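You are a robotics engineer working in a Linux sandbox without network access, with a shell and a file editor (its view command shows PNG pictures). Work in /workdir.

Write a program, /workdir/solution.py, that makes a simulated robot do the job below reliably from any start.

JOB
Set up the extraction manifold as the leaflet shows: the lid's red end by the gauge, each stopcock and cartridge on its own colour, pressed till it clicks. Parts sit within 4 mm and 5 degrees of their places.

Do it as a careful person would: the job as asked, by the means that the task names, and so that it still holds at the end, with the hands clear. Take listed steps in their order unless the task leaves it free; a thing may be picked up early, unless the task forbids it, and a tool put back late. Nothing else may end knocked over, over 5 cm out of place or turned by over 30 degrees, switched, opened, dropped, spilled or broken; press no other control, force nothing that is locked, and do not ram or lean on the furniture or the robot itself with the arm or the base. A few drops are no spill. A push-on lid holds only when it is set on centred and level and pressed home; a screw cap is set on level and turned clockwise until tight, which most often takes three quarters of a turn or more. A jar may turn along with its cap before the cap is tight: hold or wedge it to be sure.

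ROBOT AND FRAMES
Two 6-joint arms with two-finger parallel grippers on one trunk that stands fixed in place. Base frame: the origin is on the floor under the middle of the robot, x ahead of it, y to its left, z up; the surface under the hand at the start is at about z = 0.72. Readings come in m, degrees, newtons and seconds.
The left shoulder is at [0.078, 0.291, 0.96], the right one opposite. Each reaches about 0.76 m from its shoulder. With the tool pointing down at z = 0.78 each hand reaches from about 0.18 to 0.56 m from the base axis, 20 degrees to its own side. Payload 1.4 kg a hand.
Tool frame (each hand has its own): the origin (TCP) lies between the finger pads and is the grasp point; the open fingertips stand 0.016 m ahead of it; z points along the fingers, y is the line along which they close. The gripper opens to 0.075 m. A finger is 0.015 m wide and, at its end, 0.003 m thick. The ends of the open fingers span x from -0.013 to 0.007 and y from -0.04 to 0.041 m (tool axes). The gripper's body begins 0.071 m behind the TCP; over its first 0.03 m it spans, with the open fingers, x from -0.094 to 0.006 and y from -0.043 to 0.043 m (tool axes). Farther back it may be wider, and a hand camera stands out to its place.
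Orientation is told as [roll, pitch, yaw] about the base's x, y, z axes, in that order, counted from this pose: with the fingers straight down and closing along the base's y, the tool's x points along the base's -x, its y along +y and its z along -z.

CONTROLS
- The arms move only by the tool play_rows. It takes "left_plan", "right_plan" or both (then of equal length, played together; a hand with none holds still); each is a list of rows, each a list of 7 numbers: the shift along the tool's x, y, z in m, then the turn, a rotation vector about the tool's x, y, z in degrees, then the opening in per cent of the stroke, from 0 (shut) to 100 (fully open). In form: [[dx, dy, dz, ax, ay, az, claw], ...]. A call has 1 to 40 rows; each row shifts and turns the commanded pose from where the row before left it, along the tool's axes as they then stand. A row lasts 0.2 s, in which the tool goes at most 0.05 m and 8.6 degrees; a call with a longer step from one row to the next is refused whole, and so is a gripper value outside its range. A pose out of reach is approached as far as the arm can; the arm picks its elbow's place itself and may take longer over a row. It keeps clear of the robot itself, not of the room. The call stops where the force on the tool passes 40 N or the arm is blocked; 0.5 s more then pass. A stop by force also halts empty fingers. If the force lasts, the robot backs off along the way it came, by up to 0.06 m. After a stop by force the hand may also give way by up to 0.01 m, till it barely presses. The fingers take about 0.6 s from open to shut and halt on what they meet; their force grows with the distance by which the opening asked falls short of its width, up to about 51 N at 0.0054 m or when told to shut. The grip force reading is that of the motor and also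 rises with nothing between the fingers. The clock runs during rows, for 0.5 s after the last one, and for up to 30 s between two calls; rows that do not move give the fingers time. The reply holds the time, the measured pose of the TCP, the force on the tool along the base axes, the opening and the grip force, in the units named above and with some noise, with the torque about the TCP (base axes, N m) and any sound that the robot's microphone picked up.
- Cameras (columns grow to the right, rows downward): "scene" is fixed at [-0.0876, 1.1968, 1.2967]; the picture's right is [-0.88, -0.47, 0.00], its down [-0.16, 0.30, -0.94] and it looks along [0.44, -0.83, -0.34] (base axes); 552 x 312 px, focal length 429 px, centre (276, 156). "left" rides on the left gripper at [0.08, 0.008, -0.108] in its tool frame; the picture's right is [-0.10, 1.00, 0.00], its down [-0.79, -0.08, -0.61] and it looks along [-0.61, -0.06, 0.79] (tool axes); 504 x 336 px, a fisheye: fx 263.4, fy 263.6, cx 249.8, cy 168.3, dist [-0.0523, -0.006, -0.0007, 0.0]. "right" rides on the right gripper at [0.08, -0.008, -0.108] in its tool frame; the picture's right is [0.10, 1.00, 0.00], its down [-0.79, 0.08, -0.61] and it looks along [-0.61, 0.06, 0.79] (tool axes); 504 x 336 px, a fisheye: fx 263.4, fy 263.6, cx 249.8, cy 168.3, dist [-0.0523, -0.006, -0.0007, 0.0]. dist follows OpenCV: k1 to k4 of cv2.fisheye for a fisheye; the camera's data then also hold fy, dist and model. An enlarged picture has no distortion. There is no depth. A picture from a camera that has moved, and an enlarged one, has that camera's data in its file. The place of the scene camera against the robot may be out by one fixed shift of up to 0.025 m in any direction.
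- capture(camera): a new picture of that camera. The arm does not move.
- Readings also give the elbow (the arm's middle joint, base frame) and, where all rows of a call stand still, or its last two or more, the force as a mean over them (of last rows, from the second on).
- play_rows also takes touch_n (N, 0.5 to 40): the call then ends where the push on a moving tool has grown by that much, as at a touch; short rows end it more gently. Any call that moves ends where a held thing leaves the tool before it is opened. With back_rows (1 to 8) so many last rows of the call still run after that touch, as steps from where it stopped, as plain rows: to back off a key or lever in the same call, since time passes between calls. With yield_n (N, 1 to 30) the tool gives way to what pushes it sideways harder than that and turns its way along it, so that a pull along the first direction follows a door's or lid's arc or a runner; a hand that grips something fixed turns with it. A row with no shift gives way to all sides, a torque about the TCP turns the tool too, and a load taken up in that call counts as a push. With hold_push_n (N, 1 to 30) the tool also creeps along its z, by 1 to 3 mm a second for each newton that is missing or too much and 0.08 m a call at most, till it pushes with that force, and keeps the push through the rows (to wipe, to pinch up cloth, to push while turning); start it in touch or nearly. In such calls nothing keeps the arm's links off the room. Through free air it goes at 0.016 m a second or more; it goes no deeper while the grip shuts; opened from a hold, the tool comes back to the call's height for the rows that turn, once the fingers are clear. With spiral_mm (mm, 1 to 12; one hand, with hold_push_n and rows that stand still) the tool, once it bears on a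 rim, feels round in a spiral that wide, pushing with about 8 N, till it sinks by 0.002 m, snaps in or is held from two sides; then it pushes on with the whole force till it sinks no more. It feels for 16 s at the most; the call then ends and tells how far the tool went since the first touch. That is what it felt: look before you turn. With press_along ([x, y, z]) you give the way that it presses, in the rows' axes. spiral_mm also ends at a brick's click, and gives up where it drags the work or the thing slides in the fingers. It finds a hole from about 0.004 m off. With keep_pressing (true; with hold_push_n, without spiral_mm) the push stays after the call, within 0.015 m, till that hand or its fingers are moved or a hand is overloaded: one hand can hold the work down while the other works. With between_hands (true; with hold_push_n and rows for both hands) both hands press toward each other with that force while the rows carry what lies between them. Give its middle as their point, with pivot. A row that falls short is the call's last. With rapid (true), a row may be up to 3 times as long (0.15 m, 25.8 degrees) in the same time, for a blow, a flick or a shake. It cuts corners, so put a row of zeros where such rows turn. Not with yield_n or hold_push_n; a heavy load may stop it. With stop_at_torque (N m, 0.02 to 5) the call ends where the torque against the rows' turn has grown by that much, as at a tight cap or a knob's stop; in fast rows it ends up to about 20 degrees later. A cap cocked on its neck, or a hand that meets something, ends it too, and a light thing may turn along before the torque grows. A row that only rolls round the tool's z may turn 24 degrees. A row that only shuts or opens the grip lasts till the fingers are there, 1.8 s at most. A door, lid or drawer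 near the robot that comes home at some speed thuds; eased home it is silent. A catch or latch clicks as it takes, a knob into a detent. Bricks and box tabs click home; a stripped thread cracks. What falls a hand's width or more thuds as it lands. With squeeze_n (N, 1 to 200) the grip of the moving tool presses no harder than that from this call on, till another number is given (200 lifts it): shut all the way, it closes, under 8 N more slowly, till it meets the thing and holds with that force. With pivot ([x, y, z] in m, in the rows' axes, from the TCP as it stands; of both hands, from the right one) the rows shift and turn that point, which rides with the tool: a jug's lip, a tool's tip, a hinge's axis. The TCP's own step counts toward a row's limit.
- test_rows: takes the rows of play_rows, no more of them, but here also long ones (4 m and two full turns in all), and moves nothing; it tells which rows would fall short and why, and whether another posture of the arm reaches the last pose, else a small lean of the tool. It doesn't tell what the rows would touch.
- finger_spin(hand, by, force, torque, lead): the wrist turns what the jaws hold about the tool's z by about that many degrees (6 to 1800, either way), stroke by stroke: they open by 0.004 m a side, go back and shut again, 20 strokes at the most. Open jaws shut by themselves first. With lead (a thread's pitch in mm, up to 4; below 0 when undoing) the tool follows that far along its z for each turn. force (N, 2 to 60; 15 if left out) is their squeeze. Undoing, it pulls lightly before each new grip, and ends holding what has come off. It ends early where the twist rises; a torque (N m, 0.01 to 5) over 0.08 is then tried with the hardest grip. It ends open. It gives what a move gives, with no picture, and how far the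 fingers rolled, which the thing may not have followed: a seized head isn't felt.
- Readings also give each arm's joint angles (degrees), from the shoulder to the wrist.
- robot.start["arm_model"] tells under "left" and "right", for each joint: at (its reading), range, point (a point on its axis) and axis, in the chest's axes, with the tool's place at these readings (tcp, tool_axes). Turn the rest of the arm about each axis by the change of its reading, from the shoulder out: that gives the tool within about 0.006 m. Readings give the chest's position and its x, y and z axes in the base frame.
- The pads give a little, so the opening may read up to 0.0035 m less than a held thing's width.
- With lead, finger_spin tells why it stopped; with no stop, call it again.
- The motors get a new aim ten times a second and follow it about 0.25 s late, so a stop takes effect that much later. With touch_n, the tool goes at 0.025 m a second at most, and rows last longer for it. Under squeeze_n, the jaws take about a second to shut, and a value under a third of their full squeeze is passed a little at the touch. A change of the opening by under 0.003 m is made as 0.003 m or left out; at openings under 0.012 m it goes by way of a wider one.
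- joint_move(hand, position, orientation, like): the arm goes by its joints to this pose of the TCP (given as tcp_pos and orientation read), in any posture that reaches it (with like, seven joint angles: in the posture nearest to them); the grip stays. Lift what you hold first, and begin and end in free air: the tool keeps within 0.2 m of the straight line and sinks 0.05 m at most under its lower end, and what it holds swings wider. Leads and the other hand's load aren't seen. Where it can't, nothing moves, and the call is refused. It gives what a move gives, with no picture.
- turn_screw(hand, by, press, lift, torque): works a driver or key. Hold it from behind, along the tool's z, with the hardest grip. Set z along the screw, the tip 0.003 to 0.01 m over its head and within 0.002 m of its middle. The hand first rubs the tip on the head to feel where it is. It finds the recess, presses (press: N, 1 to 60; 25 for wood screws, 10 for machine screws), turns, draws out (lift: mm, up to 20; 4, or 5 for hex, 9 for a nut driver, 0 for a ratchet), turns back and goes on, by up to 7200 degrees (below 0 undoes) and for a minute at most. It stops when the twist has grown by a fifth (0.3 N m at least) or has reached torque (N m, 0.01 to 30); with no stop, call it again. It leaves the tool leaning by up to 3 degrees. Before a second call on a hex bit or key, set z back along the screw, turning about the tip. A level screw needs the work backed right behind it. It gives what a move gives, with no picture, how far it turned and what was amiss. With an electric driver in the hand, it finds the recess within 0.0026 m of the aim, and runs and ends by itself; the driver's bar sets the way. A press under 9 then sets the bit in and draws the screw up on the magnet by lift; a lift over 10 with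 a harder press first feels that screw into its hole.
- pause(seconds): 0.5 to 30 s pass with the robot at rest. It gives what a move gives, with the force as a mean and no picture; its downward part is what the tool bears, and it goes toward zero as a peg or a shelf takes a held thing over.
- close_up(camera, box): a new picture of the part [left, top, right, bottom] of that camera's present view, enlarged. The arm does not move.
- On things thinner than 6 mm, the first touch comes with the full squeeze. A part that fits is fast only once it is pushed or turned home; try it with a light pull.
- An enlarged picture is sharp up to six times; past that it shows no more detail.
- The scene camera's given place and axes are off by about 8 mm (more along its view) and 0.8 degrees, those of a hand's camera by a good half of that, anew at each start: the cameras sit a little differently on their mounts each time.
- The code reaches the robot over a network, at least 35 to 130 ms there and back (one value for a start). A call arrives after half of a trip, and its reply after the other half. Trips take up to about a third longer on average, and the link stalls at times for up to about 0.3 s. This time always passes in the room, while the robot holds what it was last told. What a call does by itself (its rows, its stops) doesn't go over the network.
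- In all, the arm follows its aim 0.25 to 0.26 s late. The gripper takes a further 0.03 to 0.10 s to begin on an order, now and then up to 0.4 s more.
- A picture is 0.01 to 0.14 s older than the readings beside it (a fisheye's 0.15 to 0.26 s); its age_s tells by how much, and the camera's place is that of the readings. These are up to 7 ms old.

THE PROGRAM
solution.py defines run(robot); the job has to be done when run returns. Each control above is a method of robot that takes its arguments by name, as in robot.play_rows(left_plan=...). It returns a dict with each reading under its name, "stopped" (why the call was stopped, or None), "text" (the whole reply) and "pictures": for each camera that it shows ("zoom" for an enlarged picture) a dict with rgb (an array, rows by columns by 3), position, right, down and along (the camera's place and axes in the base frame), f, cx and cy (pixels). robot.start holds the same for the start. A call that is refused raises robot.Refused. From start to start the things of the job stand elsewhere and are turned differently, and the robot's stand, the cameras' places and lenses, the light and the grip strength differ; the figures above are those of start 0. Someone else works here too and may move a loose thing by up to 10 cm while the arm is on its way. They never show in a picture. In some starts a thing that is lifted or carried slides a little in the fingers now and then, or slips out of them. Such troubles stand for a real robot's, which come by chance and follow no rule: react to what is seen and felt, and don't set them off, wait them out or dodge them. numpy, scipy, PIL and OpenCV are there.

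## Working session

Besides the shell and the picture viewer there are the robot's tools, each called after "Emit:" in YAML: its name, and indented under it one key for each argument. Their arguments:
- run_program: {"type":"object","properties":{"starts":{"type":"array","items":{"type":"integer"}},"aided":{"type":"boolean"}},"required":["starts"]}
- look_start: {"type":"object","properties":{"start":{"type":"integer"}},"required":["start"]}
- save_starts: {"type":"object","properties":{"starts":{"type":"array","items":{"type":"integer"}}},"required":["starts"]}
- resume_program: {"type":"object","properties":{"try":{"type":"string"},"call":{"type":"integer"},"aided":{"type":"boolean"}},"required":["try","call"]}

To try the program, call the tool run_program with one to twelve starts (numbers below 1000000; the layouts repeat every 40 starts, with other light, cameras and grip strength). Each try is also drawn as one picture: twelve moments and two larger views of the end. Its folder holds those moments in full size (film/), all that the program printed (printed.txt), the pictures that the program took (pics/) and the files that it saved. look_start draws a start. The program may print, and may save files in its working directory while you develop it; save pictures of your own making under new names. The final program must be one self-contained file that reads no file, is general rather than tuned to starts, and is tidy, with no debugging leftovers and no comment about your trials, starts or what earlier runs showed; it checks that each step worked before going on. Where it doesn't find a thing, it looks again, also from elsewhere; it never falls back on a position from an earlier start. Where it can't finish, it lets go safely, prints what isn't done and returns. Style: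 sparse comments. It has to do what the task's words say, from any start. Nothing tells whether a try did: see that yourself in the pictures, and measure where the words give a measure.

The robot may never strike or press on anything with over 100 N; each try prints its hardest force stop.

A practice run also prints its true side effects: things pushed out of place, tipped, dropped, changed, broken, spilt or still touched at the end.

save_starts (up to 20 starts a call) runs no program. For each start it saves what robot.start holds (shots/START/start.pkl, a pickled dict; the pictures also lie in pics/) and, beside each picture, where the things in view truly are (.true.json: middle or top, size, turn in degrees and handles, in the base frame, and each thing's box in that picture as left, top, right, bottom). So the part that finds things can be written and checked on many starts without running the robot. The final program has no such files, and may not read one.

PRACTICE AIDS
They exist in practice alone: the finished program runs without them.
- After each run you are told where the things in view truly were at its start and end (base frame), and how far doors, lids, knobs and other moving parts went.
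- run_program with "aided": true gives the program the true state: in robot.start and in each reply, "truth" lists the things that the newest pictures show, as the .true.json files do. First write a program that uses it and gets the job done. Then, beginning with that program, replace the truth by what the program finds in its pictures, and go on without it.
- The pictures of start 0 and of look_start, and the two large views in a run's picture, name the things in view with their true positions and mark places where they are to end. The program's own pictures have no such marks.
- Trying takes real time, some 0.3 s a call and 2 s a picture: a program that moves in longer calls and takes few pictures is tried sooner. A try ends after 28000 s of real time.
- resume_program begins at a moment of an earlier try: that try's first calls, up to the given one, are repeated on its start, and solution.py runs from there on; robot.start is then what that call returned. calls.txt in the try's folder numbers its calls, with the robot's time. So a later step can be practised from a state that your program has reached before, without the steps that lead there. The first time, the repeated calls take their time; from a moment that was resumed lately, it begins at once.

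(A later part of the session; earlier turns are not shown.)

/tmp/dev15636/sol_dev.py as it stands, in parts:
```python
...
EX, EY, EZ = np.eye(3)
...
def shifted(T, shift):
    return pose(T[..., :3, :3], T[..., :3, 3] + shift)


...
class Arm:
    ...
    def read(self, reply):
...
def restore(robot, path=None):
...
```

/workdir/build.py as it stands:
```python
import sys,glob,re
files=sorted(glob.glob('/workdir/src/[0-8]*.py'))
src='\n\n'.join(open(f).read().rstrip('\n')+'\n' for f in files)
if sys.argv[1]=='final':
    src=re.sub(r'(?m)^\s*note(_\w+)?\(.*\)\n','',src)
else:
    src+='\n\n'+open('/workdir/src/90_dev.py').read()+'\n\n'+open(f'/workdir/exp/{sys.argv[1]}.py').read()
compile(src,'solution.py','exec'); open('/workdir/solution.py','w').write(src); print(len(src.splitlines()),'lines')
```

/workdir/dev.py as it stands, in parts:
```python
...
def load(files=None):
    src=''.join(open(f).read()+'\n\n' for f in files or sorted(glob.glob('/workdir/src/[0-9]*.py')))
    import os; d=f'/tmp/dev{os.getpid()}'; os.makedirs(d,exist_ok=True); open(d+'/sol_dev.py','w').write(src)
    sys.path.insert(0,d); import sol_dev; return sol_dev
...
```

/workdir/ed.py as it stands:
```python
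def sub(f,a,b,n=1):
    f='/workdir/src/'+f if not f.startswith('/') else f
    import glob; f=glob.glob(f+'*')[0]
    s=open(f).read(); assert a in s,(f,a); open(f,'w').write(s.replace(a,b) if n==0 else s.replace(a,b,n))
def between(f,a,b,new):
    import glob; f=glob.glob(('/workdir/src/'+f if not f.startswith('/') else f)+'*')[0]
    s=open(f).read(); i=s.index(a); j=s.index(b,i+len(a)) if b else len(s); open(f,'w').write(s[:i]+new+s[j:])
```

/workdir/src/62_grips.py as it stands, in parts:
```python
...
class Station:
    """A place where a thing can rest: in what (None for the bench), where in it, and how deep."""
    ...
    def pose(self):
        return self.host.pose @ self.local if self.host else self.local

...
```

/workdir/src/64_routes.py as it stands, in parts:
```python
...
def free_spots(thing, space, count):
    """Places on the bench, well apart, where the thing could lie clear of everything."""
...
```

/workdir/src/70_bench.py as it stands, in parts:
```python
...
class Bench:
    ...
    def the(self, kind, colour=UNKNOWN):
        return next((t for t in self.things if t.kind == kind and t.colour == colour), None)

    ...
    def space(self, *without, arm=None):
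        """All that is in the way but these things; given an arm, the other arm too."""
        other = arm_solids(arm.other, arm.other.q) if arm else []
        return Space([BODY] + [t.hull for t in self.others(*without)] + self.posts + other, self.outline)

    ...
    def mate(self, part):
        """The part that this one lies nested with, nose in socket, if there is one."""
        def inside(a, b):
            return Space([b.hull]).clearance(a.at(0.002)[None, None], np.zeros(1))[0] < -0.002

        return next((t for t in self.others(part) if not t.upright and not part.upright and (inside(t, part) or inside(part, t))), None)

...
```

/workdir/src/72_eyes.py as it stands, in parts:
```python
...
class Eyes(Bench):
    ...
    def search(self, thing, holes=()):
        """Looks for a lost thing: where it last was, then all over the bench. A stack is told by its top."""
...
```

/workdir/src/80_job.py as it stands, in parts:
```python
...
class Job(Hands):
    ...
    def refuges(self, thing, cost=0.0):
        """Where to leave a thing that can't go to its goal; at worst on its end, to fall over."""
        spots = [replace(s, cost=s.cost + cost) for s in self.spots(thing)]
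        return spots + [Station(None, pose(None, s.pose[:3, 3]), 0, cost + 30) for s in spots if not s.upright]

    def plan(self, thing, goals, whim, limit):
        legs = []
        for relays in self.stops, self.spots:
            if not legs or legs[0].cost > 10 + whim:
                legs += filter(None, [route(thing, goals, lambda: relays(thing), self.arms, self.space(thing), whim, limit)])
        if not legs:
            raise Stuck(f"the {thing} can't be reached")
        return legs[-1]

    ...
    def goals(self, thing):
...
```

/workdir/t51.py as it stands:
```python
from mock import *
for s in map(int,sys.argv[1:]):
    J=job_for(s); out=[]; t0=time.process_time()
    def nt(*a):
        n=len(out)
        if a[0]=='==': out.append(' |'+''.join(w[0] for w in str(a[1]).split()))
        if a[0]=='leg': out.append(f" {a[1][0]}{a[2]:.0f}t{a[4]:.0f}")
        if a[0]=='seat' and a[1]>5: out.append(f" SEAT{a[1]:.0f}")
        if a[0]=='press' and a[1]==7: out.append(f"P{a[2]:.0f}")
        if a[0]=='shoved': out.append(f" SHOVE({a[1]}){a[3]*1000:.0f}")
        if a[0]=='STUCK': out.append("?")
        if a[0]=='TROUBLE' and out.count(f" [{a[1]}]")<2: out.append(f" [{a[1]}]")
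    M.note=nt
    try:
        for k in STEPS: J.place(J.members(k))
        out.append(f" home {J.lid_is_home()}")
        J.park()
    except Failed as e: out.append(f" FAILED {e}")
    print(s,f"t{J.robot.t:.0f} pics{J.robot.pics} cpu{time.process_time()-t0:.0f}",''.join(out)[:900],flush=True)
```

```bash
cd /workdir; cat > e135.py <<'E'
from ed import *
between('80','''        """Where to leave a thing that can't go''','''    def plan(self''','''        """Where to leave a thing that can't go to its goal; if need be from just above the bench, at worst on its end."""
        spots = [replace(s, cost=s.cost + cost) for s in self.spots(thing)]
        lying = [s for s in spots if not s.upright]
        return (spots + [Station(None, shifted(s.pose, 0.007 * EZ), 0, s.cost + 10, drop=0.007) for s in lying]
                + [Station(None, pose(None, s.pose[:3, 3]), 0, cost + 30) for s in lying])

''')
E
PYTHONPATH=/workdir python3 e135.py; cat > t126.py <<'E'
from dev import *
import dev, sys
old=load(sorted(glob.glob('/workdir/src_030/[0-9]*.py'))) if False else None
seen=set(); out={}
for run in sorted(glob.glob('runs/0[23][0-9]_start*'))[::-1]:
    s=int(re.search(r'start(\d+)',run)[1])
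    if s%40 in seen: continue
    cps=sorted(glob.glob(run+'/cp_*.pkl'),key=lambda s:float(s.split('_')[-1][:-4]))
    if len(cps)<10 or float(cps[0].split('_')[-1][:-4])>80: continue
    if s%2!=int(sys.argv[1]): continue
    seen.add(s%40)
    J=None
    for c in cps:
        K=restore(None,c)
        if K.the('lid') and K.the('lid').fast: J=K; break
    if not J: continue
    line=[]
    for t in J.things:
        if t.kind=='stopcock' and not t.upright:
            n=len(free_spots(t,J.space(t),36))
            try: leg=J.plan(t,J.goals(t),0,6.5); r=f"{leg.cost:.0f}{'B' if leg.station.host is None else ''}"
            except Stuck: r='stuck'
            line.append(f"{r}/{n}"+('M' if hasattr(J,'mate') and J.mate(t) else ''))
    n=[len(free_spots(t,J.space(t),36)) for t in J.things if t.kind=='cartridge'][:1]
    print(s%40,*line,n,flush=True)
E
(timeout 560 python3 t126.py 0 > /tmp/n0.txt 2>&1 & timeout 560 python3 t126.py 1 > /tmp/n1.txt 2>&1; wait); sort -n /tmp/n0.txt /tmp/n1.txt
```

```text
0 stuck/36 10B/36 6/36 6/36 13/36 [36]
1 7/36 10B/36 5/36 5/36 5/36 5/36 [36]
2 10/36 5/36 7/36 12B/36 [36]
3 5/36 9B/36 6/36 9B/36 5/36 5/36 [36]
4 8/36 13B/36 5/36 11B/36 6B/36 [36]
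5 6/36 9B/36 6/36 6/36 6/36 [36]
6 10/36 6/36 11B/36 6/36 [36]
7 5/36 6/36 6/36 8/36 [36]
8 11/36 6/36 stuck/36 9B/36 7/36 [36]
9 7/36 5/36 9/36 6B/36 [36]
10 6/36 6/36 5/36 5/36 13B/36 [36]
11 9/36 5/36 5/36 7/36 [36]
12 8/36 5/36 12B/36 5/36 [36]
13 13B/36 9/36 9/36 9/36 7/36 [36]
14 9/36 8/36 8/36 8/36 6/36 7/36 [36]
15 10/36 5/36 5/36 5/36 5/36 [36]
16 5/36 stuck/36 6/36 11B/36 9B/36 5/36 [36]
17 9B/36 5/36 5/36 7B/36 9/36 [36]
18 10B/36 5/36 6/36 5/36 6/36 [36]
19 6/36 5/36 6/36 8/36 5/36 [36]
20 7/36 6/36 9/36 13B/36 [36]
21 9/36 6/36 9/36 5/36 stuck/36 10B/36 [36]
22 10B/36 5/36 9/36 5/36 5/36 [36]
23 10B/36 5/36 8/36 5/36 7/36 [36]
24 6/36 7/36 5/36 5/36 4/36 [36]
25 6/36 6/36 7/36 8/36 8/36 [36]
26 5/36 11/36 5/36 5/36 8/36 [36]
27 7/36 6/36 9/36 5/36 5/36 [36]
28 6/36 6/36 6/36 8/36 15B/36 [36]
29 5/36 6/36 11B/36 5/36 5/36 13B/36 [36]
30 10B/36 8/36 5/36 5/36 5/36 9B/36 [36]
31 5/36 7/36 6/36 2/36 6/36 [36]
32 6/36 5/36 10B/36 10/36 9/36 [36]
33 5/36 6/36 6/36 7B/36 6/36 6B/36 [36]
34 6/36 7B/36 5/36 5/36 6B/36 11/36 [36]
35 11B/36 5/36 6/36 8/36 9/36 [36]
36 9/36 9B/36 5/36 6/36 9/36 6/36 [36]
37 9B/36 6/36 10B/36 6/36 7/36 [36]
38 13B/36 6/36 5/36 6/36 13B/36 7/36 [36]
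39 14B/36M 11/36 8/36 14B/36 10/36 9/36M [36]
```

```bash
cd /workdir; cat > t127.py <<'E'
from dev import *
for run in sorted(glob.glob('runs/0[23][0-9]_start*')):
    cps=sorted(glob.glob(run+'/cp_*.pkl'),key=lambda s:float(s.split('_')[-1][:-4]))
    if not cps or float(cps[0].split('_')[-1][:-4])>80: continue
    J=restore(None,cps[0])
    m=[(str(t),str(J.mate(t))) for t in J.things if J.mate(t)]
    if m: print(run,m)
E
python3 t127.py; python3 build.py w; (python3 t51.py 0 6 2>&1 | tail -4 | cut -c1-200 & python3 t51.py 8 3 2>&1 | tail -4 | cut -c1-200; wait); cat exp/w.py
```

```text
runs/030_start79 [('red stopcock', 'purple stopcock'), ('purple stopcock', 'red stopcock')]
3199 lines
8 t1070 pics157 cpu39  |c l10t40 SEAT6 |v l0t45 |v r0t45 |v r0t30 |v r0t45 |v r0t45 |v l0t30 |l? |l? |l? SHOVE(lid)60 r8t30 r2t40 |rs r10t90 r1t45 |os r7t90 r2t45 |ys r2t45 |gs? |bs r9t-180 l4t62 |ps 
3 t1026 pics164 cpu36  |c l2t30 |v l0t30 |v l0t30 |v l0t30 |v l0t30 |v l0t30 |v l0t15 |l r6t50 l1t-0 |rs l5t70 l0t30 |os r10t-180 l4t70 |ys l6t-60 l0t30 |gs r10t-60 l3t70 |bs l5t80 l0t30 |ps r5t70 l0t
0 t1076 pics168 cpu40  |c l1t20 |v l0t-0 |v l0t15 |v l0t15 |v l0t30 |v l0t30 |v l0t30 |l r6t50 l1t20 |rs r18t105 SEAT5 l7t-60 l0t-0 |os r10t-180 r5t-50 l0t30 |ys r6t70 l1t15 |gs l1t30 |bs r6t70 l1t30 
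6 t1099 pics172 cpu36  |c l4t-10 |v l0t30 |v l0t30 |v l0t30 |v l0t30 |v l0t15 |v l0t30 |l r7t40 l1t40 |rs l10t90 l2t45 |os l6t70 l1t30 |ys r10t-180 l5t70 l1t30 |gs r4t30 l0t30 |bs r4t15 l0t30 |ps r6t8
whole_run = run
plain_move = Job.move


def capped_move(job, thing, shoves, limit):
    DEV['limit'] = min(DEV['t'] + (520 if thing.kind in SIGNS else 380), 2500)
    try:
        return plain_move(job, thing, shoves, limit)
    except TimeoutError:
        print("CAP", thing, round(DEV['t']))
        note("CAP", thing)
        if DEV['t'] > 2500 or thing.kind in SIGNS:
            raise
        DEV['limit'] = DEV['t'] + 100
        job.let_go()
        return True
    finally:
        DEV['limit'] = 2600


Job.move = capped_move


def run(robot):
    def steps(job):
        for kind in STEPS:
            try:
                job.place([t for t in job.members(kind) if not t.fast and (kind != "cartridge" or job.the("stopcock", t.colour).fast)])
            except Failed as e:
                print("FAILED", e)
                if kind in SIGNS:
                    break
            if kind in PARTS and not job.lid_is_home():
                print("FAILED lid not level")
        job.park()
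        print("DONE", round(DEV['t']))
    dev_run(robot, steps)
```

Emit:
run_program:
  starts: [159,85,86,88,89,52,53,54,55,56,57,58]

```text
start 159: the program ran to its end; ended at 1689 s after 1042 calls; force stops 0; side effects: none; picture: runs/031_start159/film.png
truly, at the start (base frame, m): vacuum tank middle [0.604, 0.054, 0.779], turned -91.0 degrees; vial carrier middle [0.629, 0.378, 0.753], turned 99.0 degrees; collection vial middle [0.525, 0.43, 0.773], turned -113.0 degrees; collection vial middle [0.51, 0.393, 0.773], turned -113.0 degrees; collection vial middle [0.494, 0.357, 0.773], turned -113.0 degrees; collection vial middle [0.479, 0.32, 0.773], turned -113.0 degrees; collection vial middle [0.464, 0.283, 0.773], turned -113.0 degrees; collection vial middle [0.448, 0.246, 0.773], turned -113.0 degrees; manifold lid middle [0.641, -0.332, 0.736], turned -80.0 degrees; red stopcock middle [0.339, -0.232, 0.726], turned -16.0 degrees; orange stopcock middle [0.51, -0.015, 0.728], turned 4.0 degrees; yellow stopcock middle [0.429, -0.416, 0.728], turned 155.0 degrees; green stopcock middle [0.376, -0.245, 0.728], turned 58.0 degrees; blue stopcock middle [0.414, -0.05, 0.726], turned 145.0 degrees; purple stopcock middle [0.33, -0.263, 0.726], turned -17.0 degrees; red cartridge middle [0.483, -0.184, 0.728], turned 6.0 degrees
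truly, at the end (base frame, m): vacuum tank middle [0.604, 0.054, 0.779], turned -91.0 degrees; vial carrier middle [0.614, 0.043, 0.762], turned 89.0 degrees; collection vial middle [0.615, 0.131, 0.78], turned -136.0 degrees; collection vial middle [0.614, 0.096, 0.78], turned -128.0 degrees; collection vial middle [0.614, 0.06, 0.78], turned -128.0 degrees; collection vial middle [0.613, 0.025, 0.78], turned -114.0 degrees; collection vial middle [0.614, -0.009, 0.78], turned -150.0 degrees; manifold lid middle [0.614, 0.043, 0.846], turned -91.0 degrees; red stopcock middle [0.613, 0.13, 0.874], turned -90.0 degrees; orange stopcock middle [0.612, 0.095, 0.874], turned -92.0 degrees; yellow stopcock middle [0.612, 0.06, 0.874], turned -92.0 degrees; green stopcock middle [0.611, 0.025, 0.874], turned -91.0 degrees; blue stopcock middle [0.61, -0.01, 0.874], turned -91.0 degrees; purple stopcock middle [0.61, -0.045, 0.874], turned -90.0 degrees; red cartridge middle [0.616, 0.13, 0.922], turned 124.0 degrees; orange cartridge middle [0.615, 0.095, 0.922], turned -122.0 degrees
DONE 1689

start 85: the program ran to its end; ended at 1473 s after 939 calls; force stops 0; side effects: none; picture: runs/031_start85/film.png
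truly, at the start (base frame, m): vacuum tank middle [0.471, 0.17, 0.779], turned -10.0 degrees; vial carrier middle [0.605, 0.505, 0.753], turned -78.0 degrees; collection vial middle [0.48, 0.49, 0.773], turned -108.0 degrees; collection vial middle [0.468, 0.452, 0.773], turned -108.0 degrees; collection vial middle [0.455, 0.414, 0.773], turned -108.0 degrees; collection vial middle [0.443, 0.376, 0.773], turned -108.0 degrees; collection vial middle [0.43, 0.338, 0.773], turned -108.0 degrees; collection vial middle [0.418, 0.3, 0.773], turned -108.0 degrees; manifold lid middle [0.62, -0.194, 0.736], turned -71.0 degrees; red stopcock middle [0.326, -0.148, 0.726], turned -16.0 degrees; orange stopcock middle [0.335, 0.048, 0.728], turned 91.0 degrees; yellow stopcock middle [0.459, -0.316, 0.728], turned 2.0 degrees; green stopcock middle [0.365, -0.105, 0.749], turned -90.0 degrees; blue stopcock middle [0.295, -0.03, 0.728], turned -149.0 degrees; purple stopcock middle [0.261, -0.192, 0.726], turned 108.0 degrees; red cartridge middle [0.418, -0.087, 0.729], turned -93.0 degrees
truly, at the end (base frame, m): vacuum tank middle [0.471, 0.17, 0.779], turned -10.0 degrees; vial carrier middle [0.48, 0.177, 0.762], turned 170.0 degrees; collection vial middle [0.566, 0.162, 0.78], turned -145.0 degrees; collection vial middle [0.531, 0.169, 0.78], turned -144.0 degrees; collection vial middle [0.497, 0.175, 0.78], turned -137.0 degrees; collection vial middle [0.462, 0.18, 0.78], turned -138.0 degrees; collection vial middle [0.428, 0.187, 0.78], turned -130.0 degrees; collection vial middle [0.393, 0.192, 0.78], turned -122.0 degrees; manifold lid middle [0.482, 0.179, 0.846], turned -9.0 degrees; red stopcock middle [0.395, 0.191, 0.874], turned -8.0 degrees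; orange stopcock middle [0.43, 0.185, 0.874], turned -8.0 degrees; yellow stopcock middle [0.465, 0.179, 0.874], turned -8.0 degrees; green stopcock middle [0.499, 0.174, 0.874], turned -10.0 degrees; blue stopcock middle [0.534, 0.168, 0.874], turned -8.0 degrees; purple stopcock middle [0.568, 0.162, 0.874], turned -10.0 degrees; red cartridge middle [0.396, 0.193, 0.922], turned -112.0 degrees
DONE 1473

start 86: the program ran to its end; ended at 1532 s after 983 calls; force stops 0; side effects: none; picture: runs/031_start86/film.png
truly, at the start (base frame, m): vacuum tank middle [0.562, 0.094, 0.779], turned 91.0 degrees; vial carrier middle [0.586, 0.396, 0.753], turned 97.0 degrees; collection vial middle [0.395, 0.442, 0.773], turned -78.0 degrees; collection vial middle [0.404, 0.403, 0.773], turned -78.0 degrees; collection vial middle [0.412, 0.364, 0.773], turned -78.0 degrees; collection vial middle [0.421, 0.325, 0.773], turned -78.0 degrees; collection vial middle [0.429, 0.286, 0.773], turned -78.0 degrees; collection vial middle [0.437, 0.246, 0.773], turned -78.0 degrees; manifold lid middle [0.659, -0.206, 0.736], turned -99.0 degrees; red stopcock middle [0.356, -0.187, 0.728], turned -43.0 degrees; orange stopcock middle [0.367, 0.038, 0.726], turned -68.0 degrees; yellow stopcock middle [0.356, -0.311, 0.728], turned 110.0 degrees; green stopcock middle [0.415, -0.155, 0.749], turned -90.0 degrees; blue stopcock middle [0.415, -0.115, 0.749], turned -90.0 degrees; purple stopcock middle [0.405, -0.303, 0.726], turned 86.0 degrees; red cartridge middle [0.52, -0.12, 0.763], turned -87.0 degrees
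truly, at the end (base frame, m): vacuum tank middle [0.562, 0.094, 0.779], turned 91.0 degrees; vial carrier middle [0.549, 0.103, 0.762], turned 91.0 degrees; collection vial middle [0.55, 0.086, 0.78], turned -127.0 degrees; collection vial middle [0.547, 0.191, 0.78], turned -106.0 degrees; collection vial middle [0.549, 0.156, 0.78], turned -105.0 degrees; collection vial middle [0.549, 0.12, 0.78], turned -105.0 degrees; collection vial middle [0.55, 0.05, 0.78], turned -104.0 degrees; collection vial middle [0.549, 0.016, 0.78], turned -96.0 degrees; manifold lid middle [0.55, 0.103, 0.846], turned 91.0 degrees; red stopcock middle [0.553, 0.015, 0.874], turned 87.0 degrees; orange stopcock middle [0.553, 0.05, 0.874], turned 91.0 degrees; yellow stopcock middle [0.552, 0.084, 0.874], turned 73.0 degrees; green stopcock middle [0.552, 0.12, 0.874], turned 90.0 degrees; blue stopcock middle [0.552, 0.155, 0.874], turned 89.0 degrees; purple stopcock middle [0.552, 0.19, 0.874], turned 91.0 degrees; red cartridge middle [0.55, 0.015, 0.922], turned -23.0 degrees
DONE 1532

start 88: the program ran to its end; ended at 2140 s after 1168 calls; force stops 0; side effects: spe cartridge green on the floor; picture: runs/031_start88/film.png
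truly, at the start (base frame, m): vacuum tank middle [0.597, -0.048, 0.779], turned 94.0 degrees; vial carrier middle [0.56, 0.324, 0.753], turned 16.0 degrees; collection vial middle [0.376, 0.308, 0.773], turned -89.0 degrees; collection vial middle [0.377, 0.268, 0.773], turned -89.0 degrees; collection vial middle [0.378, 0.228, 0.773], turned -89.0 degrees; collection vial middle [0.378, 0.188, 0.773], turned -89.0 degrees; collection vial middle [0.379, 0.148, 0.773], turned -89.0 degrees; collection vial middle [0.379, 0.108, 0.773], turned -89.0 degrees; manifold lid middle [0.7, -0.388, 0.736], turned -85.0 degrees; red stopcock middle [0.368, -0.349, 0.728], turned -34.0 degrees; orange stopcock middle [0.383, -0.158, 0.728], turned -61.0 degrees; yellow stopcock middle [0.415, -0.425, 0.749], turned -90.0 degrees; green stopcock middle [0.372, -0.309, 0.728], turned -48.0 degrees; blue stopcock middle [0.345, -0.263, 0.728], turned 74.0 degrees; purple stopcock middle [0.363, -0.47, 0.726], turned 35.0 degrees; red cartridge middle [0.516, -0.273, 0.763], turned -96.0 degrees
truly, at the end (base frame, m): vacuum tank middle [0.621, -0.045, 0.779], turned 95.0 degrees; vial carrier middle [0.607, -0.038, 0.762], turned -85.0 degrees; collection vial middle [0.6, 0.048, 0.78], turned -99.0 degrees; collection vial middle [0.613, -0.126, 0.78], turned -166.0 degrees; collection vial middle [0.612, -0.092, 0.78], turned -86.0 degrees; collection vial middle [0.608, -0.055, 0.78], turned -122.0 degrees; collection vial middle [0.606, -0.02, 0.78], turned -145.0 degrees; collection vial middle [0.602, 0.015, 0.78], turned -145.0 degrees; manifold lid middle [0.608, -0.037, 0.846], turned 95.0 degrees; red stopcock middle [0.618, -0.124, 0.874], turned 94.0 degrees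; orange stopcock middle [0.615, -0.089, 0.874], turned 94.0 degrees; yellow stopcock middle [0.612, -0.055, 0.874], turned 74.0 degrees; green stopcock middle [0.61, -0.02, 0.874], turned 92.0 degrees; blue stopcock middle [0.607, 0.015, 0.874], turned 78.0 degrees; purple stopcock middle [0.604, 0.05, 0.874], turned 93.0 degrees; red cartridge middle [0.615, -0.124, 0.922], turned -65.0 degrees
FAILED not in place: green cartridge
DONE 2140

start 89: the program ran to its end; ended at 1489 s after 959 calls; force stops 0; side effects: none; picture: runs/031_start89/film.png
truly, at the start (base frame, m): vacuum tank middle [0.507, -0.055, 0.779], turned -90.0 degrees; vial carrier middle [0.556, 0.214, 0.753], turned -81.0 degrees; collection vial middle [0.312, 0.306, 0.773], turned -93.0 degrees; collection vial middle [0.309, 0.266, 0.773], turned -93.0 degrees; collection vial middle [0.307, 0.226, 0.773], turned -93.0 degrees; collection vial middle [0.305, 0.186, 0.773], turned -93.0 degrees; collection vial middle [0.303, 0.146, 0.773], turned -93.0 degrees; collection vial middle [0.3, 0.106, 0.773], turned -93.0 degrees; manifold lid middle [0.683, -0.378, 0.736], turned 90.0 degrees; red stopcock middle [0.335, -0.328, 0.726], turned -3.0 degrees; orange stopcock middle [0.346, -0.071, 0.726], turned 66.0 degrees; yellow stopcock middle [0.393, -0.516, 0.728], turned -86.0 degrees; green stopcock middle [0.403, -0.308, 0.726], turned 151.0 degrees; blue stopcock middle [0.408, -0.159, 0.726], turned 48.0 degrees; purple stopcock middle [0.365, -0.385, 0.749], turned -90.0 degrees; red cartridge middle [0.517, -0.307, 0.729], turned -15.0 degrees
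truly, at the end (base frame, m): vacuum tank middle [0.507, -0.055, 0.779], turned -90.0 degrees; vial carrier middle [0.518, -0.066, 0.762], turned -90.0 degrees; collection vial middle [0.519, -0.152, 0.78], turned -159.0 degrees; collection vial middle [0.519, 0.023, 0.78], turned -165.0 degrees; collection vial middle [0.519, -0.013, 0.78], turned -136.0 degrees; collection vial middle [0.519, -0.048, 0.78], turned -136.0 degrees; collection vial middle [0.519, -0.083, 0.78], turned -136.0 degrees; collection vial middle [0.518, -0.118, 0.78], turned -128.0 degrees; manifold lid middle [0.518, -0.066, 0.846], turned -90.0 degrees; red stopcock middle [0.515, 0.022, 0.874], turned -91.0 degrees; orange stopcock middle [0.518, -0.011, 0.874], turned 180.0 degrees; yellow stopcock middle [0.515, -0.048, 0.874], turned -90.0 degrees; green stopcock middle [0.515, -0.083, 0.874], turned -90.0 degrees; blue stopcock middle [0.515, -0.118, 0.874], turned -91.0 degrees; purple stopcock middle [0.515, -0.153, 0.874], turned -91.0 degrees; red cartridge middle [0.518, 0.022, 0.922], turned 107.0 degrees
DONE 1489

start 52: the program ran to its end; ended at 1408 s after 941 calls; force stops 0; side effects: none; picture: runs/031_start52/film.png
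truly, at the start (base frame, m): vacuum tank middle [0.493, 0.111, 0.779], turned -91.0 degrees; vial carrier middle [0.485, 0.432, 0.753], turned 128.0 degrees; collection vial middle [0.342, 0.399, 0.773], turned -97.0 degrees; collection vial middle [0.337, 0.36, 0.773], turned -97.0 degrees; collection vial middle [0.331, 0.32, 0.773], turned -97.0 degrees; collection vial middle [0.326, 0.28, 0.773], turned -97.0 degrees; collection vial middle [0.321, 0.241, 0.773], turned -97.0 degrees; collection vial middle [0.316, 0.201, 0.773], turned -97.0 degrees; manifold lid middle [0.584, -0.218, 0.736], turned -119.0 degrees; red stopcock middle [0.245, -0.256, 0.728], turned 21.0 degrees; orange stopcock middle [0.278, -0.033, 0.728], turned -56.0 degrees; yellow stopcock middle [0.348, -0.316, 0.726], turned -158.0 degrees; green stopcock middle [0.307, -0.192, 0.749], turned -88.0 degrees; blue stopcock middle [0.343, -0.037, 0.726], turned 41.0 degrees; purple stopcock middle [0.311, -0.272, 0.749], turned -88.0 degrees; red cartridge middle [0.365, -0.199, 0.728], turned -173.0 degrees
truly, at the end (base frame, m): vacuum tank middle [0.493, 0.111, 0.779], turned -91.0 degrees; vial carrier middle [0.502, 0.103, 0.762], turned 89.0 degrees; collection vial middle [0.5, 0.016, 0.78], turned -152.0 degrees; collection vial middle [0.504, 0.19, 0.78], turned -107.0 degrees; collection vial middle [0.502, 0.157, 0.78], turned -121.0 degrees; collection vial middle [0.502, 0.121, 0.78], turned -122.0 degrees; collection vial middle [0.501, 0.086, 0.78], turned -107.0 degrees; collection vial middle [0.501, 0.051, 0.78], turned -129.0 degrees; manifold lid middle [0.504, 0.102, 0.846], turned -91.0 degrees; red stopcock middle [0.503, 0.19, 0.874], turned -92.0 degrees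; orange stopcock middle [0.503, 0.155, 0.874], turned -90.0 degrees; yellow stopcock middle [0.502, 0.12, 0.874], turned -92.0 degrees; green stopcock middle [0.501, 0.085, 0.874], turned -91.0 degrees; blue stopcock middle [0.5, 0.05, 0.874], turned -91.0 degrees; purple stopcock middle [0.499, 0.014, 0.874], turned -89.0 degrees; red cartridge middle [0.506, 0.19, 0.922], turned -136.0 degrees
DONE 1408

start 53: the program ran to its end; ended at 1752 s after 1036 calls; force stops 0; side effects: none; picture: runs/031_start53/film.png
truly, at the start (base frame, m): vacuum tank middle [0.594, 0.034, 0.779], turned -110.0 degrees; vial carrier middle [0.51, 0.358, 0.753], turned -109.0 degrees; collection vial middle [0.366, 0.353, 0.773], turned -88.0 degrees; collection vial middle [0.367, 0.313, 0.773], turned -88.0 degrees; collection vial middle [0.369, 0.273, 0.773], turned -88.0 degrees; collection vial middle [0.37, 0.233, 0.773], turned -88.0 degrees; collection vial middle [0.372, 0.193, 0.773], turned -88.0 degrees; collection vial middle [0.374, 0.153, 0.773], turned -88.0 degrees; manifold lid middle [0.665, -0.308, 0.736], turned -99.0 degrees; red stopcock middle [0.351, -0.232, 0.726], turned -109.0 degrees; orange stopcock middle [0.443, -0.017, 0.728], turned -31.0 degrees; yellow stopcock middle [0.402, -0.404, 0.728], turned -108.0 degrees; green stopcock middle [0.366, -0.13, 0.728], turned 179.0 degrees; blue stopcock middle [0.415, -0.165, 0.749], turned -90.0 degrees; purple stopcock middle [0.341, -0.366, 0.728], turned 27.0 degrees; red cartridge middle [0.513, -0.185, 0.763], turned -90.0 degrees
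truly, at the end (base frame, m): vacuum tank middle [0.594, 0.034, 0.779], turned -110.0 degrees; vial carrier middle [0.6, 0.021, 0.762], turned -110.0 degrees; collection vial middle [0.571, -0.061, 0.78], turned -123.0 degrees; collection vial middle [0.63, 0.102, 0.78], turned -116.0 degrees; collection vial middle [0.619, 0.071, 0.78], turned -109.0 degrees; collection vial middle [0.607, 0.037, 0.78], turned -101.0 degrees; collection vial middle [0.593, 0.005, 0.78], turned -87.0 degrees; collection vial middle [0.581, -0.028, 0.78], turned -109.0 degrees; manifold lid middle [0.602, 0.022, 0.846], turned -109.0 degrees; red stopcock middle [0.628, 0.106, 0.874], turned -118.0 degrees; orange stopcock middle [0.617, 0.072, 0.874], turned -109.0 degrees; yellow stopcock middle [0.605, 0.039, 0.874], turned -109.0 degrees; green stopcock middle [0.593, 0.006, 0.874], turned -110.0 degrees; blue stopcock middle [0.582, -0.027, 0.874], turned -109.0 degrees; purple stopcock middle [0.57, -0.06, 0.874], turned -110.0 degrees; red cartridge middle [0.631, 0.105, 0.922], turned 75.0 degrees
DONE 1752

start 54: the program ran to its end; ended at 1727 s after 1039 calls; force stops 0; side effects: none; picture: runs/031_start54/film.png
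truly, at the start (base frame, m): vacuum tank middle [0.592, 0.119, 0.779], turned -91.0 degrees; vial carrier middle [0.527, 0.398, 0.753], turned -96.0 degrees; collection vial middle [0.379, 0.348, 0.773], turned -76.0 degrees; collection vial middle [0.389, 0.309, 0.773], turned -76.0 degrees; collection vial middle [0.398, 0.27, 0.773], turned -76.0 degrees; collection vial middle [0.408, 0.231, 0.773], turned -76.0 degrees; collection vial middle [0.418, 0.193, 0.773], turned -76.0 degrees; collection vial middle [0.428, 0.154, 0.773], turned -76.0 degrees; manifold lid middle [0.742, -0.217, 0.736], turned -114.0 degrees; red stopcock middle [0.37, -0.22, 0.728], turned 16.0 degrees; orange stopcock middle [0.37, 0.089, 0.728], turned 154.0 degrees; yellow stopcock middle [0.444, -0.346, 0.728], turned -86.0 degrees; green stopcock middle [0.367, -0.058, 0.728], turned -157.0 degrees; blue stopcock middle [0.345, 0.017, 0.728], turned 140.0 degrees; purple stopcock middle [0.455, -0.199, 0.726], turned 12.0 degrees; orange cartridge middle [0.58, -0.317, 0.763], turned -75.0 degrees
truly, at the end (base frame, m): vacuum tank middle [0.592, 0.119, 0.779], turned -91.0 degrees; vial carrier middle [0.601, 0.11, 0.762], turned -91.0 degrees; collection vial middle [0.6, 0.023, 0.78], turned -90.0 degrees; collection vial middle [0.603, 0.198, 0.78], turned -76.0 degrees; collection vial middle [0.603, 0.163, 0.78], turned -83.0 degrees; collection vial middle [0.601, 0.128, 0.78], turned -77.0 degrees; collection vial middle [0.601, 0.093, 0.78], turned -113.0 degrees; collection vial middle [0.6, 0.059, 0.78], turned -83.0 degrees; manifold lid middle [0.603, 0.109, 0.846], turned -92.0 degrees; red stopcock middle [0.603, 0.196, 0.874], turned -93.0 degrees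; orange stopcock middle [0.602, 0.161, 0.874], turned -93.0 degrees; yellow stopcock middle [0.601, 0.126, 0.874], turned -91.0 degrees; green stopcock middle [0.599, 0.091, 0.874], turned -92.0 degrees; blue stopcock middle [0.598, 0.056, 0.874], turned -93.0 degrees; purple stopcock middle [0.597, 0.021, 0.874], turned -90.0 degrees; red cartridge middle [0.605, 0.196, 0.922], turned -103.0 degrees
DONE 1727

start 55: the program ran to its end; ended at 1521 s after 940 calls; force stops 0; side effects: none; picture: runs/031_start55/film.png
truly, at the start (base frame, m): vacuum tank middle [0.473, 0.19, 0.779], turned 166.0 degrees; vial carrier middle [0.582, 0.467, 0.753], turned -81.0 degrees; collection vial middle [0.426, 0.566, 0.773], turned -77.0 degrees; collection vial middle [0.435, 0.527, 0.773], turned -77.0 degrees; collection vial middle [0.444, 0.488, 0.773], turned -77.0 degrees; collection vial middle [0.453, 0.449, 0.773], turned -77.0 degrees; collection vial middle [0.462, 0.41, 0.773], turned -77.0 degrees; collection vial middle [0.471, 0.371, 0.773], turned -77.0 degrees; manifold lid middle [0.652, -0.12, 0.736], turned -97.0 degrees; red stopcock middle [0.302, -0.174, 0.728], turned 131.0 degrees; orange stopcock middle [0.325, 0.042, 0.728], turned -129.0 degrees; yellow stopcock middle [0.488, -0.254, 0.728], turned -76.0 degrees; green stopcock middle [0.365, -0.105, 0.749], turned -90.0 degrees; blue stopcock middle [0.406, 0.06, 0.728], turned 113.0 degrees; purple stopcock middle [0.313, -0.288, 0.728], turned -74.0 degrees; red cartridge middle [0.549, -0.017, 0.763], turned -118.0 degrees
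truly, at the end (base frame, m): vacuum tank middle [0.478, 0.214, 0.779], turned 163.0 degrees; vial carrier middle [0.463, 0.205, 0.762], turned 164.0 degrees; collection vial middle [0.379, 0.23, 0.78], turned -127.0 degrees; collection vial middle [0.547, 0.181, 0.78], turned -130.0 degrees; collection vial middle [0.514, 0.19, 0.78], turned -121.0 degrees; collection vial middle [0.481, 0.2, 0.78], turned -114.0 degrees; collection vial middle [0.447, 0.21, 0.78], turned -114.0 degrees; collection vial middle [0.412, 0.22, 0.78], turned -99.0 degrees; manifold lid middle [0.465, 0.205, 0.846], turned 163.0 degrees; red stopcock middle [0.55, 0.183, 0.874], turned 164.0 degrees; orange stopcock middle [0.516, 0.193, 0.874], turned 164.0 degrees; yellow stopcock middle [0.483, 0.203, 0.874], turned 163.0 degrees; green stopcock middle [0.449, 0.213, 0.874], turned 163.0 degrees; blue stopcock middle [0.416, 0.223, 0.874], turned 164.0 degrees; purple stopcock middle [0.382, 0.233, 0.874], turned 163.0 degrees; red cartridge middle [0.549, 0.18, 0.922], turned -161.0 degrees
DONE 1521

start 56: the program ran to its end; ended at 1753 s after 1171 calls; force stops 0; side effects: none; picture: runs/031_start56/film.png
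truly, at the start (base frame, m): vacuum tank middle [0.467, 0.281, 0.779], turned 176.0 degrees; vial carrier middle [0.587, 0.563, 0.753], turned -96.0 degrees; collection vial middle [0.45, 0.626, 0.773], turned -126.0 degrees; collection vial middle [0.427, 0.594, 0.773], turned -126.0 degrees; collection vial middle [0.403, 0.561, 0.773], turned -126.0 degrees; collection vial middle [0.38, 0.529, 0.773], turned -126.0 degrees; collection vial middle [0.357, 0.496, 0.773], turned -126.0 degrees; collection vial middle [0.333, 0.464, 0.773], turned -126.0 degrees; manifold lid middle [0.67, -0.015, 0.736], turned -81.0 degrees; red stopcock middle [0.318, -0.012, 0.728], turned 147.0 degrees; orange stopcock middle [0.413, 0.032, 0.728], turned -79.0 degrees; yellow stopcock middle [0.384, -0.178, 0.728], turned 87.0 degrees; green stopcock middle [0.407, -0.025, 0.726], turned -9.0 degrees; blue stopcock middle [0.321, 0.143, 0.726], turned 156.0 degrees; purple stopcock middle [0.29, -0.082, 0.726], turned 13.0 degrees; red cartridge middle [0.429, -0.019, 0.728], turned 6.0 degrees
truly, at the end (base frame, m): vacuum tank middle [0.467, 0.281, 0.779], turned 176.0 degrees; vial carrier middle [0.454, 0.273, 0.762], turned 177.0 degrees; collection vial middle [0.366, 0.279, 0.78], turned -169.0 degrees; collection vial middle [0.542, 0.266, 0.78], turned -169.0 degrees; collection vial middle [0.506, 0.27, 0.78], turned -169.0 degrees; collection vial middle [0.471, 0.272, 0.78], turned -168.0 degrees; collection vial middle [0.436, 0.274, 0.78], turned -169.0 degrees; collection vial middle [0.402, 0.275, 0.78], turned -176.0 degrees; manifold lid middle [0.456, 0.271, 0.846], turned 177.0 degrees; red stopcock middle [0.542, 0.268, 0.874], turned -140.0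 degrees; orange stopcock middle [0.509, 0.27, 0.874], turned 175.0 degrees; yellow stopcock middle [0.474, 0.273, 0.874], turned 176.0 degrees; green stopcock middle [0.439, 0.275, 0.874], turned 177.0 degrees; blue stopcock middle [0.404, 0.277, 0.874], turned 176.0 degrees; purple stopcock middle [0.369, 0.279, 0.874], turned 177.0 degrees; red cartridge middle [0.543, 0.266, 0.922], turned -76.0 degrees
DONE 1753

start 57: the program ran to its end; ended at 1649 s after 1022 calls; force stops 0; side effects: none; picture: runs/031_start57/film.png
truly, at the start (base frame, m): vacuum tank middle [0.533, 0.082, 0.779], turned -82.0 degrees; vial carrier middle [0.505, 0.376, 0.753], turned -112.0 degrees; collection vial middle [0.259, 0.389, 0.773], turned -62.0 degrees; collection vial middle [0.278, 0.353, 0.773], turned -62.0 degrees; collection vial middle [0.297, 0.318, 0.773], turned -62.0 degrees; collection vial middle [0.316, 0.283, 0.773], turned -62.0 degrees; collection vial middle [0.335, 0.248, 0.773], turned -62.0 degrees; collection vial middle [0.354, 0.212, 0.773], turned -62.0 degrees; manifold lid middle [0.586, -0.228, 0.736], turned -89.0 degrees; red stopcock middle [0.25, -0.197, 0.726], turned -87.0 degrees; orange stopcock middle [0.276, -0.016, 0.728], turned -173.0 degrees; yellow stopcock middle [0.258, -0.307, 0.728], turned -115.0 degrees; green stopcock middle [0.261, -0.136, 0.728], turned -120.0 degrees; blue stopcock middle [0.315, -0.115, 0.749], turned -90.0 degrees; purple stopcock middle [0.257, -0.25, 0.726], turned 49.0 degrees; red cartridge middle [0.448, -0.154, 0.729], turned -97.0 degrees
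truly, at the end (base frame, m): vacuum tank middle [0.533, 0.082, 0.779], turned -82.0 degrees; vial carrier middle [0.543, 0.074, 0.762], turned 98.0 degrees; collection vial middle [0.556, -0.012, 0.78], turned -127.0 degrees; collection vial middle [0.55, 0.021, 0.78], turned -134.0 degrees; collection vial middle [0.54, 0.092, 0.78], turned -127.0 degrees; collection vial middle [0.546, 0.058, 0.78], turned -44.0 degrees; collection vial middle [0.536, 0.126, 0.78], turned -52.0 degrees; collection vial middle [0.53, 0.16, 0.78], turned -37.0 degrees; manifold lid middle [0.545, 0.074, 0.846], turned -82.0 degrees; red stopcock middle [0.53, 0.16, 0.874], turned -83.0 degrees; orange stopcock middle [0.535, 0.126, 0.874], turned -84.0 degrees; yellow stopcock middle [0.54, 0.091, 0.874], turned -83.0 degrees; green stopcock middle [0.544, 0.056, 0.874], turned -83.0 degrees; blue stopcock middle [0.549, 0.021, 0.874], turned -81.0 degrees; purple stopcock middle [0.553, -0.013, 0.874], turned -81.0 degrees; red cartridge middle [0.533, 0.161, 0.922], turned 66.0 degrees
DONE 1649

start 58: the program ran to its end; ended at 1521 s after 922 calls; force stops 0; side effects: none; picture: runs/031_start58/film.png
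truly, at the start (base frame, m): vacuum tank middle [0.453, 0.259, 0.779], turned 13.0 degrees; vial carrier middle [0.559, 0.584, 0.753], turned -80.0 degrees; collection vial middle [0.377, 0.648, 0.773], turned -68.0 degrees; collection vial middle [0.392, 0.611, 0.773], turned -68.0 degrees; collection vial middle [0.408, 0.574, 0.773], turned -68.0 degrees; collection vial middle [0.423, 0.537, 0.773], turned -68.0 degrees; collection vial middle [0.438, 0.5, 0.773], turned -68.0 degrees; collection vial middle [0.453, 0.463, 0.773], turned -68.0 degrees; manifold lid middle [0.687, -0.018, 0.736], turned -116.0 degrees; red stopcock middle [0.322, -0.019, 0.726], turned 39.0 degrees; orange stopcock middle [0.315, 0.13, 0.728], turned 177.0 degrees; yellow stopcock middle [0.302, -0.103, 0.728], turned 179.0 degrees; green stopcock middle [0.298, 0.036, 0.728], turned -173.0 degrees; blue stopcock middle [0.365, 0.035, 0.749], turned -90.0 degrees; purple stopcock middle [0.391, -0.212, 0.726], turned 162.0 degrees; red cartridge middle [0.522, -0.006, 0.728], turned 9.0 degrees
truly, at the end (base frame, m): vacuum tank middle [0.453, 0.259, 0.779], turned 13.0 degrees; vial carrier middle [0.458, 0.273, 0.762], turned -166.0 degrees; collection vial middle [0.373, 0.252, 0.78], turned -122.0 degrees; collection vial middle [0.543, 0.294, 0.78], turned -99.0 degrees; collection vial middle [0.509, 0.286, 0.78], turned -159.0 degrees; collection vial middle [0.475, 0.278, 0.78], turned -107.0 degrees; collection vial middle [0.441, 0.268, 0.78], turned -99.0 degrees; collection vial middle [0.408, 0.26, 0.78], turned -100.0 degrees; manifold lid middle [0.461, 0.272, 0.846], turned 13.0 degrees; red stopcock middle [0.376, 0.25, 0.874], turned 15.0 degrees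; orange stopcock middle [0.41, 0.257, 0.874], turned 13.0 degrees; yellow stopcock middle [0.444, 0.265, 0.874], turned 14.0 degrees; green stopcock middle [0.479, 0.273, 0.874], turned 14.0 degrees; blue stopcock middle [0.513, 0.281, 0.874], turned 14.0 degrees; purple stopcock middle [0.547, 0.289, 0.874], turned 13.0 degrees; red cartridge middle [0.376, 0.252, 0.922], turned -179.0 degrees
DONE 1521
```

```bash
cd /workdir; cp -r src src_031; cat > t128.py <<'E'
import re,sys
def seg(run,s,name):
    L=open(f'runs/{run}_start{s}/log.txt').read().splitlines(); on=False
    for l in L:
        if '] ==' in l: on=name in l
        if on and re.search(sys.argv[1],l): print(re.sub(r' +',' ',l).replace('[ ','[').replace(' ]',']')[:150])
for a in sys.argv[2:]:
    run,s,name=a.split(':'); print('-----',a); seg(run,s,name)
E
python3 t128.py "==|leg|seat|sight [a-z]* stopcock q|hold|PECK|press|SAYS|TROUBLE|STUCK|shut|aimed" "031:86:yellow stopcock" "031:89:orange stopcock"
```

```text
----- 031:86:yellow stopcock
[730] == yellow stopcock 0 5
[730] leg right 8.788 tilt -180 [11.99 -2.96 20.5] w0.041 to None [0.41 0.01 0.73]
[741] aimed 0 [-0.39 0.95] [0.11 -0.61 0.09]
[743] aimed 1 [-1.13 -0.65] [-0.44 -0.45 0.13]
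[746] shut 0.0401 [1.16 -0. -1.97] 0.2129
[748] fit84 hold yellow stopcock q0.74 [0.25 -0.24 -1.94] [0.78 0.42 0.35]
[748] seat 2.136 None -60 0
[763] leg left 3.421 tilt 55 [11.85 3.18 40.67] w0.013 to lid [0.54 0.09 0.85]
[776] aimed 1 [0.71 0.32] [0.21 -0.37 0.11]
[778] aimed 1 [0.95 -0.12] [-0.14 -0.57 0.03]
[781] shut 0.0115 [3.58 0. -1.88] 0.4104
[783] fit87 hold yellow stopcock q0.87 [-0.95 -0.77 -0.85] [-3.09 -1.08 0.37]
[783] seat 2.494 lid 0 0
[792] fit88 sight yellow stopcock q0.67 0.66/61 0.70/141 [-0.07 0.09 0.03] [0.47 -0.12 2.42]
[792] seat 1.959 lid 0 0
[795] fit89 sight yellow stopcock q0.72 0.70/65 0.75/138 [0.11 -0.15 0.04] [-0.56 0.17 13.96]
[795] seat 0.6096 lid 0 0
[798] fit90 sight yellow stopcock q0.74 0.74/66 0.77/141 [-0.04 -0.26 -0.06] [0.24 0.01 -0.06]
[804] aimed 5 [0.41 0.56] [-0.29 -0.19 -0.3]
[807] PECK stopcock lid 0 [-1.52 -1.82 -2.45]
[808] fit91 sight yellow stopcock q0.66 0.70/70 0.66/147 [-0.01 0.05 -0.04] [0.06 -0.04 0.56]
[813] aimed 3 [-0.01 -0.09] [2.01 0.68 -0.42]
[816] PECK stopcock lid 1 [-0.58 0.77 -11.21]
[817] press 8 14.92 [0.35 2.77 -3.05] None
[818] press 14 14.99 [0.69 3.57 -3.82] None
[820] press 18 14.96 [0.32 4.5 -5.69] None
[821] SAYS heard: snap
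[821] press 23 15.3 [-1. 5.49 -9.69] None
----- 031:89:orange stopcock
[672] == orange stopcock 0 5
[672] leg left 6.106 tilt 90 [10. -0. 36.5] w0.013 to lid [0.51 -0. 0.85]
[690] aimed 2 [-0.36 1.01] [0.96 -0.06 -0.14]
[695] aimed 2 [0.6 -0.44] [0.61 -0.36 -0.15]
[700] shut 0.0118 [-1.26 0. -1.87] -0.2336
[702] fit75 hold orange stopcock q0.75 [-0.69 0.24 0.51] [2.09 1.15 1.49]
[702] seat 0.8363 lid -90 0
[715] fit76 sight orange stopcock q0.61 0.56/76 0.65/147 [5.94 1.47 2.79] [-1.81 0.78 11.4]
[720] aimed 4 [0.16 -0.1] [-0.15 0.93 0.55]
[720] fit77 sight orange stopcock q0.59 0.36/74 0.75/126 [-4.35 -1.05 -2.1] [2.3 -0.41 -9.46]
[726] aimed 4 [0.1 0.06] [0.73 1.61 -0.66]
[729] SAYS heard: snap
[729] PECK stopcock lid 0 [0.15 -1.64 -11.32]
```

```bash
cd /workdir; python3 t128.py "==|leg|seat|fit|PECK|press|SAYS|TROUBLE|STUCK|shut|shoved|lowered|leave" "031:88:green cartridge" | head -50;  grep -n "shoved\|TROUBLE\|thud" runs/031_start88/log.txt | sed 's/  */ /g' | cut -c1-170
```

```text
----- 031:88:green cartridge
[1602] == green cartridge 0 5
[1602] leg right 4.02 tilt 70 [8.18 6.28 29.88] w0.015 to green stopcock [0.57 -0.03 0.88]
[1621] fit161 spot green cartridge q0.06 [1.35 0.29 -1.18] [0.04 0.05 -0.44]
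[1621] TROUBLE the green cartridge is not where it was [0.42 -0.5 0.73]
[1633] fit162 search green cartridge q0.15 0.08/39 0.22/43 0.17/40 [65.42 113.97 33.01] [-53.71 -71.75 -34.49]
[1644] fit163 search green cartridge q0.17 0.00/3 0.25/50 0.01/16 [69.4 148.12 34.58] [-53.13 -71.52 -34.92]
[1659] fit164 search green cartridge q0.23 0.26/48 [72.92 222.55 35.87] [-52.88 -71.77 -35.24]
[1670] fit165 search green cartridge q0.21 0.24/41 [79.66 220.73 35.85] [-52.8 -71.04 -35.01]
[1681] fit166 search green cartridge q0.22 0.00/1 0.25/44 [65.06 151.41 34.94] [-53.46 -71.9 -34.76]
[1710] fit168 search green cartridge q0.28 0.01/4 0.30/83 0.36/5 [150.38 543.57 193.12] [-46.98 -74.45 -26.15]
[1770] STUCK the green cartridge is nowhere to be seen
[1916] == green cartridge 0 5
[1932] fit187 search green cartridge q0.11 0.00/5 0.24/24 0.05/32 [67.53 146.48 34.33] [-53.37 -71.33 -34.76]
[1942] fit188 search green cartridge q0.12 0.01/15 0.20/48 0.01/17 [61.14 152.64 33.55] [-53.71 -72.14 -34.77]
[1958] fit189 search green cartridge q0.19 0.21/44 [93.44 222.31 33.46] [-53.39 -69.87 -34.15]
[1970] fit190 search green cartridge q0.22 0.24/41 [79.9 220.49 35.66] [-53.02 -70.95 -34.9]
[1980] fit191 search green cartridge q0.21 0.01/3 0.25/43 [65.08 151.17 35.49] [-53.69 -71.77 -34.64]
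[2005] fit193 search green cartridge q0.40 0.42/7 0.39/25 0.45/33 [157.92 484.26 123.98] [13.7 3.56 62.64]
[2005] STUCK the green cartridge can't be reached
[2005] == green cartridge 4 6.5
[2005] STUCK the green cartridge can't be reached
[2064] shoved tank [1. 0.07 0.] 0.025 0.005 [31.74 0.46 -1.74] 5.355
[2069] fit194 search lid q0.67 0.64/244 0.69/398 0.69/397 [-3.11 -0.79 0.65] [-0.29 -0.08 0.01]
[2069] leg left 17.38 tilt -90 [11.4 -3.05 0.] w0.0047 to None [0.46 0.09 0.73]
[2086] fit195 spot green cartridge q0.22 [11.96 -10.76 4.69] [-0.75 -0.66 17.14]
[2086] TROUBLE the green cartridge is not where it was [0.58 -0.02 0.85]
[2101] fit196 search green cartridge q0.47 0.44/14 0.53/15 0.57/21 [18.76 -4.48 0.5] [16.76 -0.72 -99.82]
[2101] STUCK the green cartridge can't be reached
[2101] STUCK the green cartridge can't be reached
[2101] == green cartridge 3 495
[2101] STUCK the green cartridge can't be reached
[2101] STUCK the green cartridge can't be reached
[2134] fit197 lid lid q0.88 [-0.02 0.42 2.46] [-0.07 -0.26 0.41]
293:[428] shoved lid [-0.94 0.34 0. ] 0.06 0.008 [-72.05 24.56 -5.03] 1.945
321:[466] TROUBLE the lid left the fingers [ 0.67 -0.38 0.9 ]
348:[510] TROUBLE the lid left the fingers [ 0.68 -0.38 0.94]
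371:[550] TROUBLE the lid left the fingers [ 0.68 -0.37 0.8 ]
790:[1135] SAYS heard: thud
792:[1135] TROUBLE the fingers did not close on the purple stopcock [ 0.34 -0.48 0.73]
1116:[1621] TROUBLE the green cartridge is not where it was [ 0.42 -0.5 0.73]
1399:[2064] shoved tank [1. 0.07 0. ] 0.025 0.005 [31.74 0.46 -1.74] 5.355
1412:[2086] TROUBLE the green cartridge is not where it was [ 0.58 -0.02 0.85]
```

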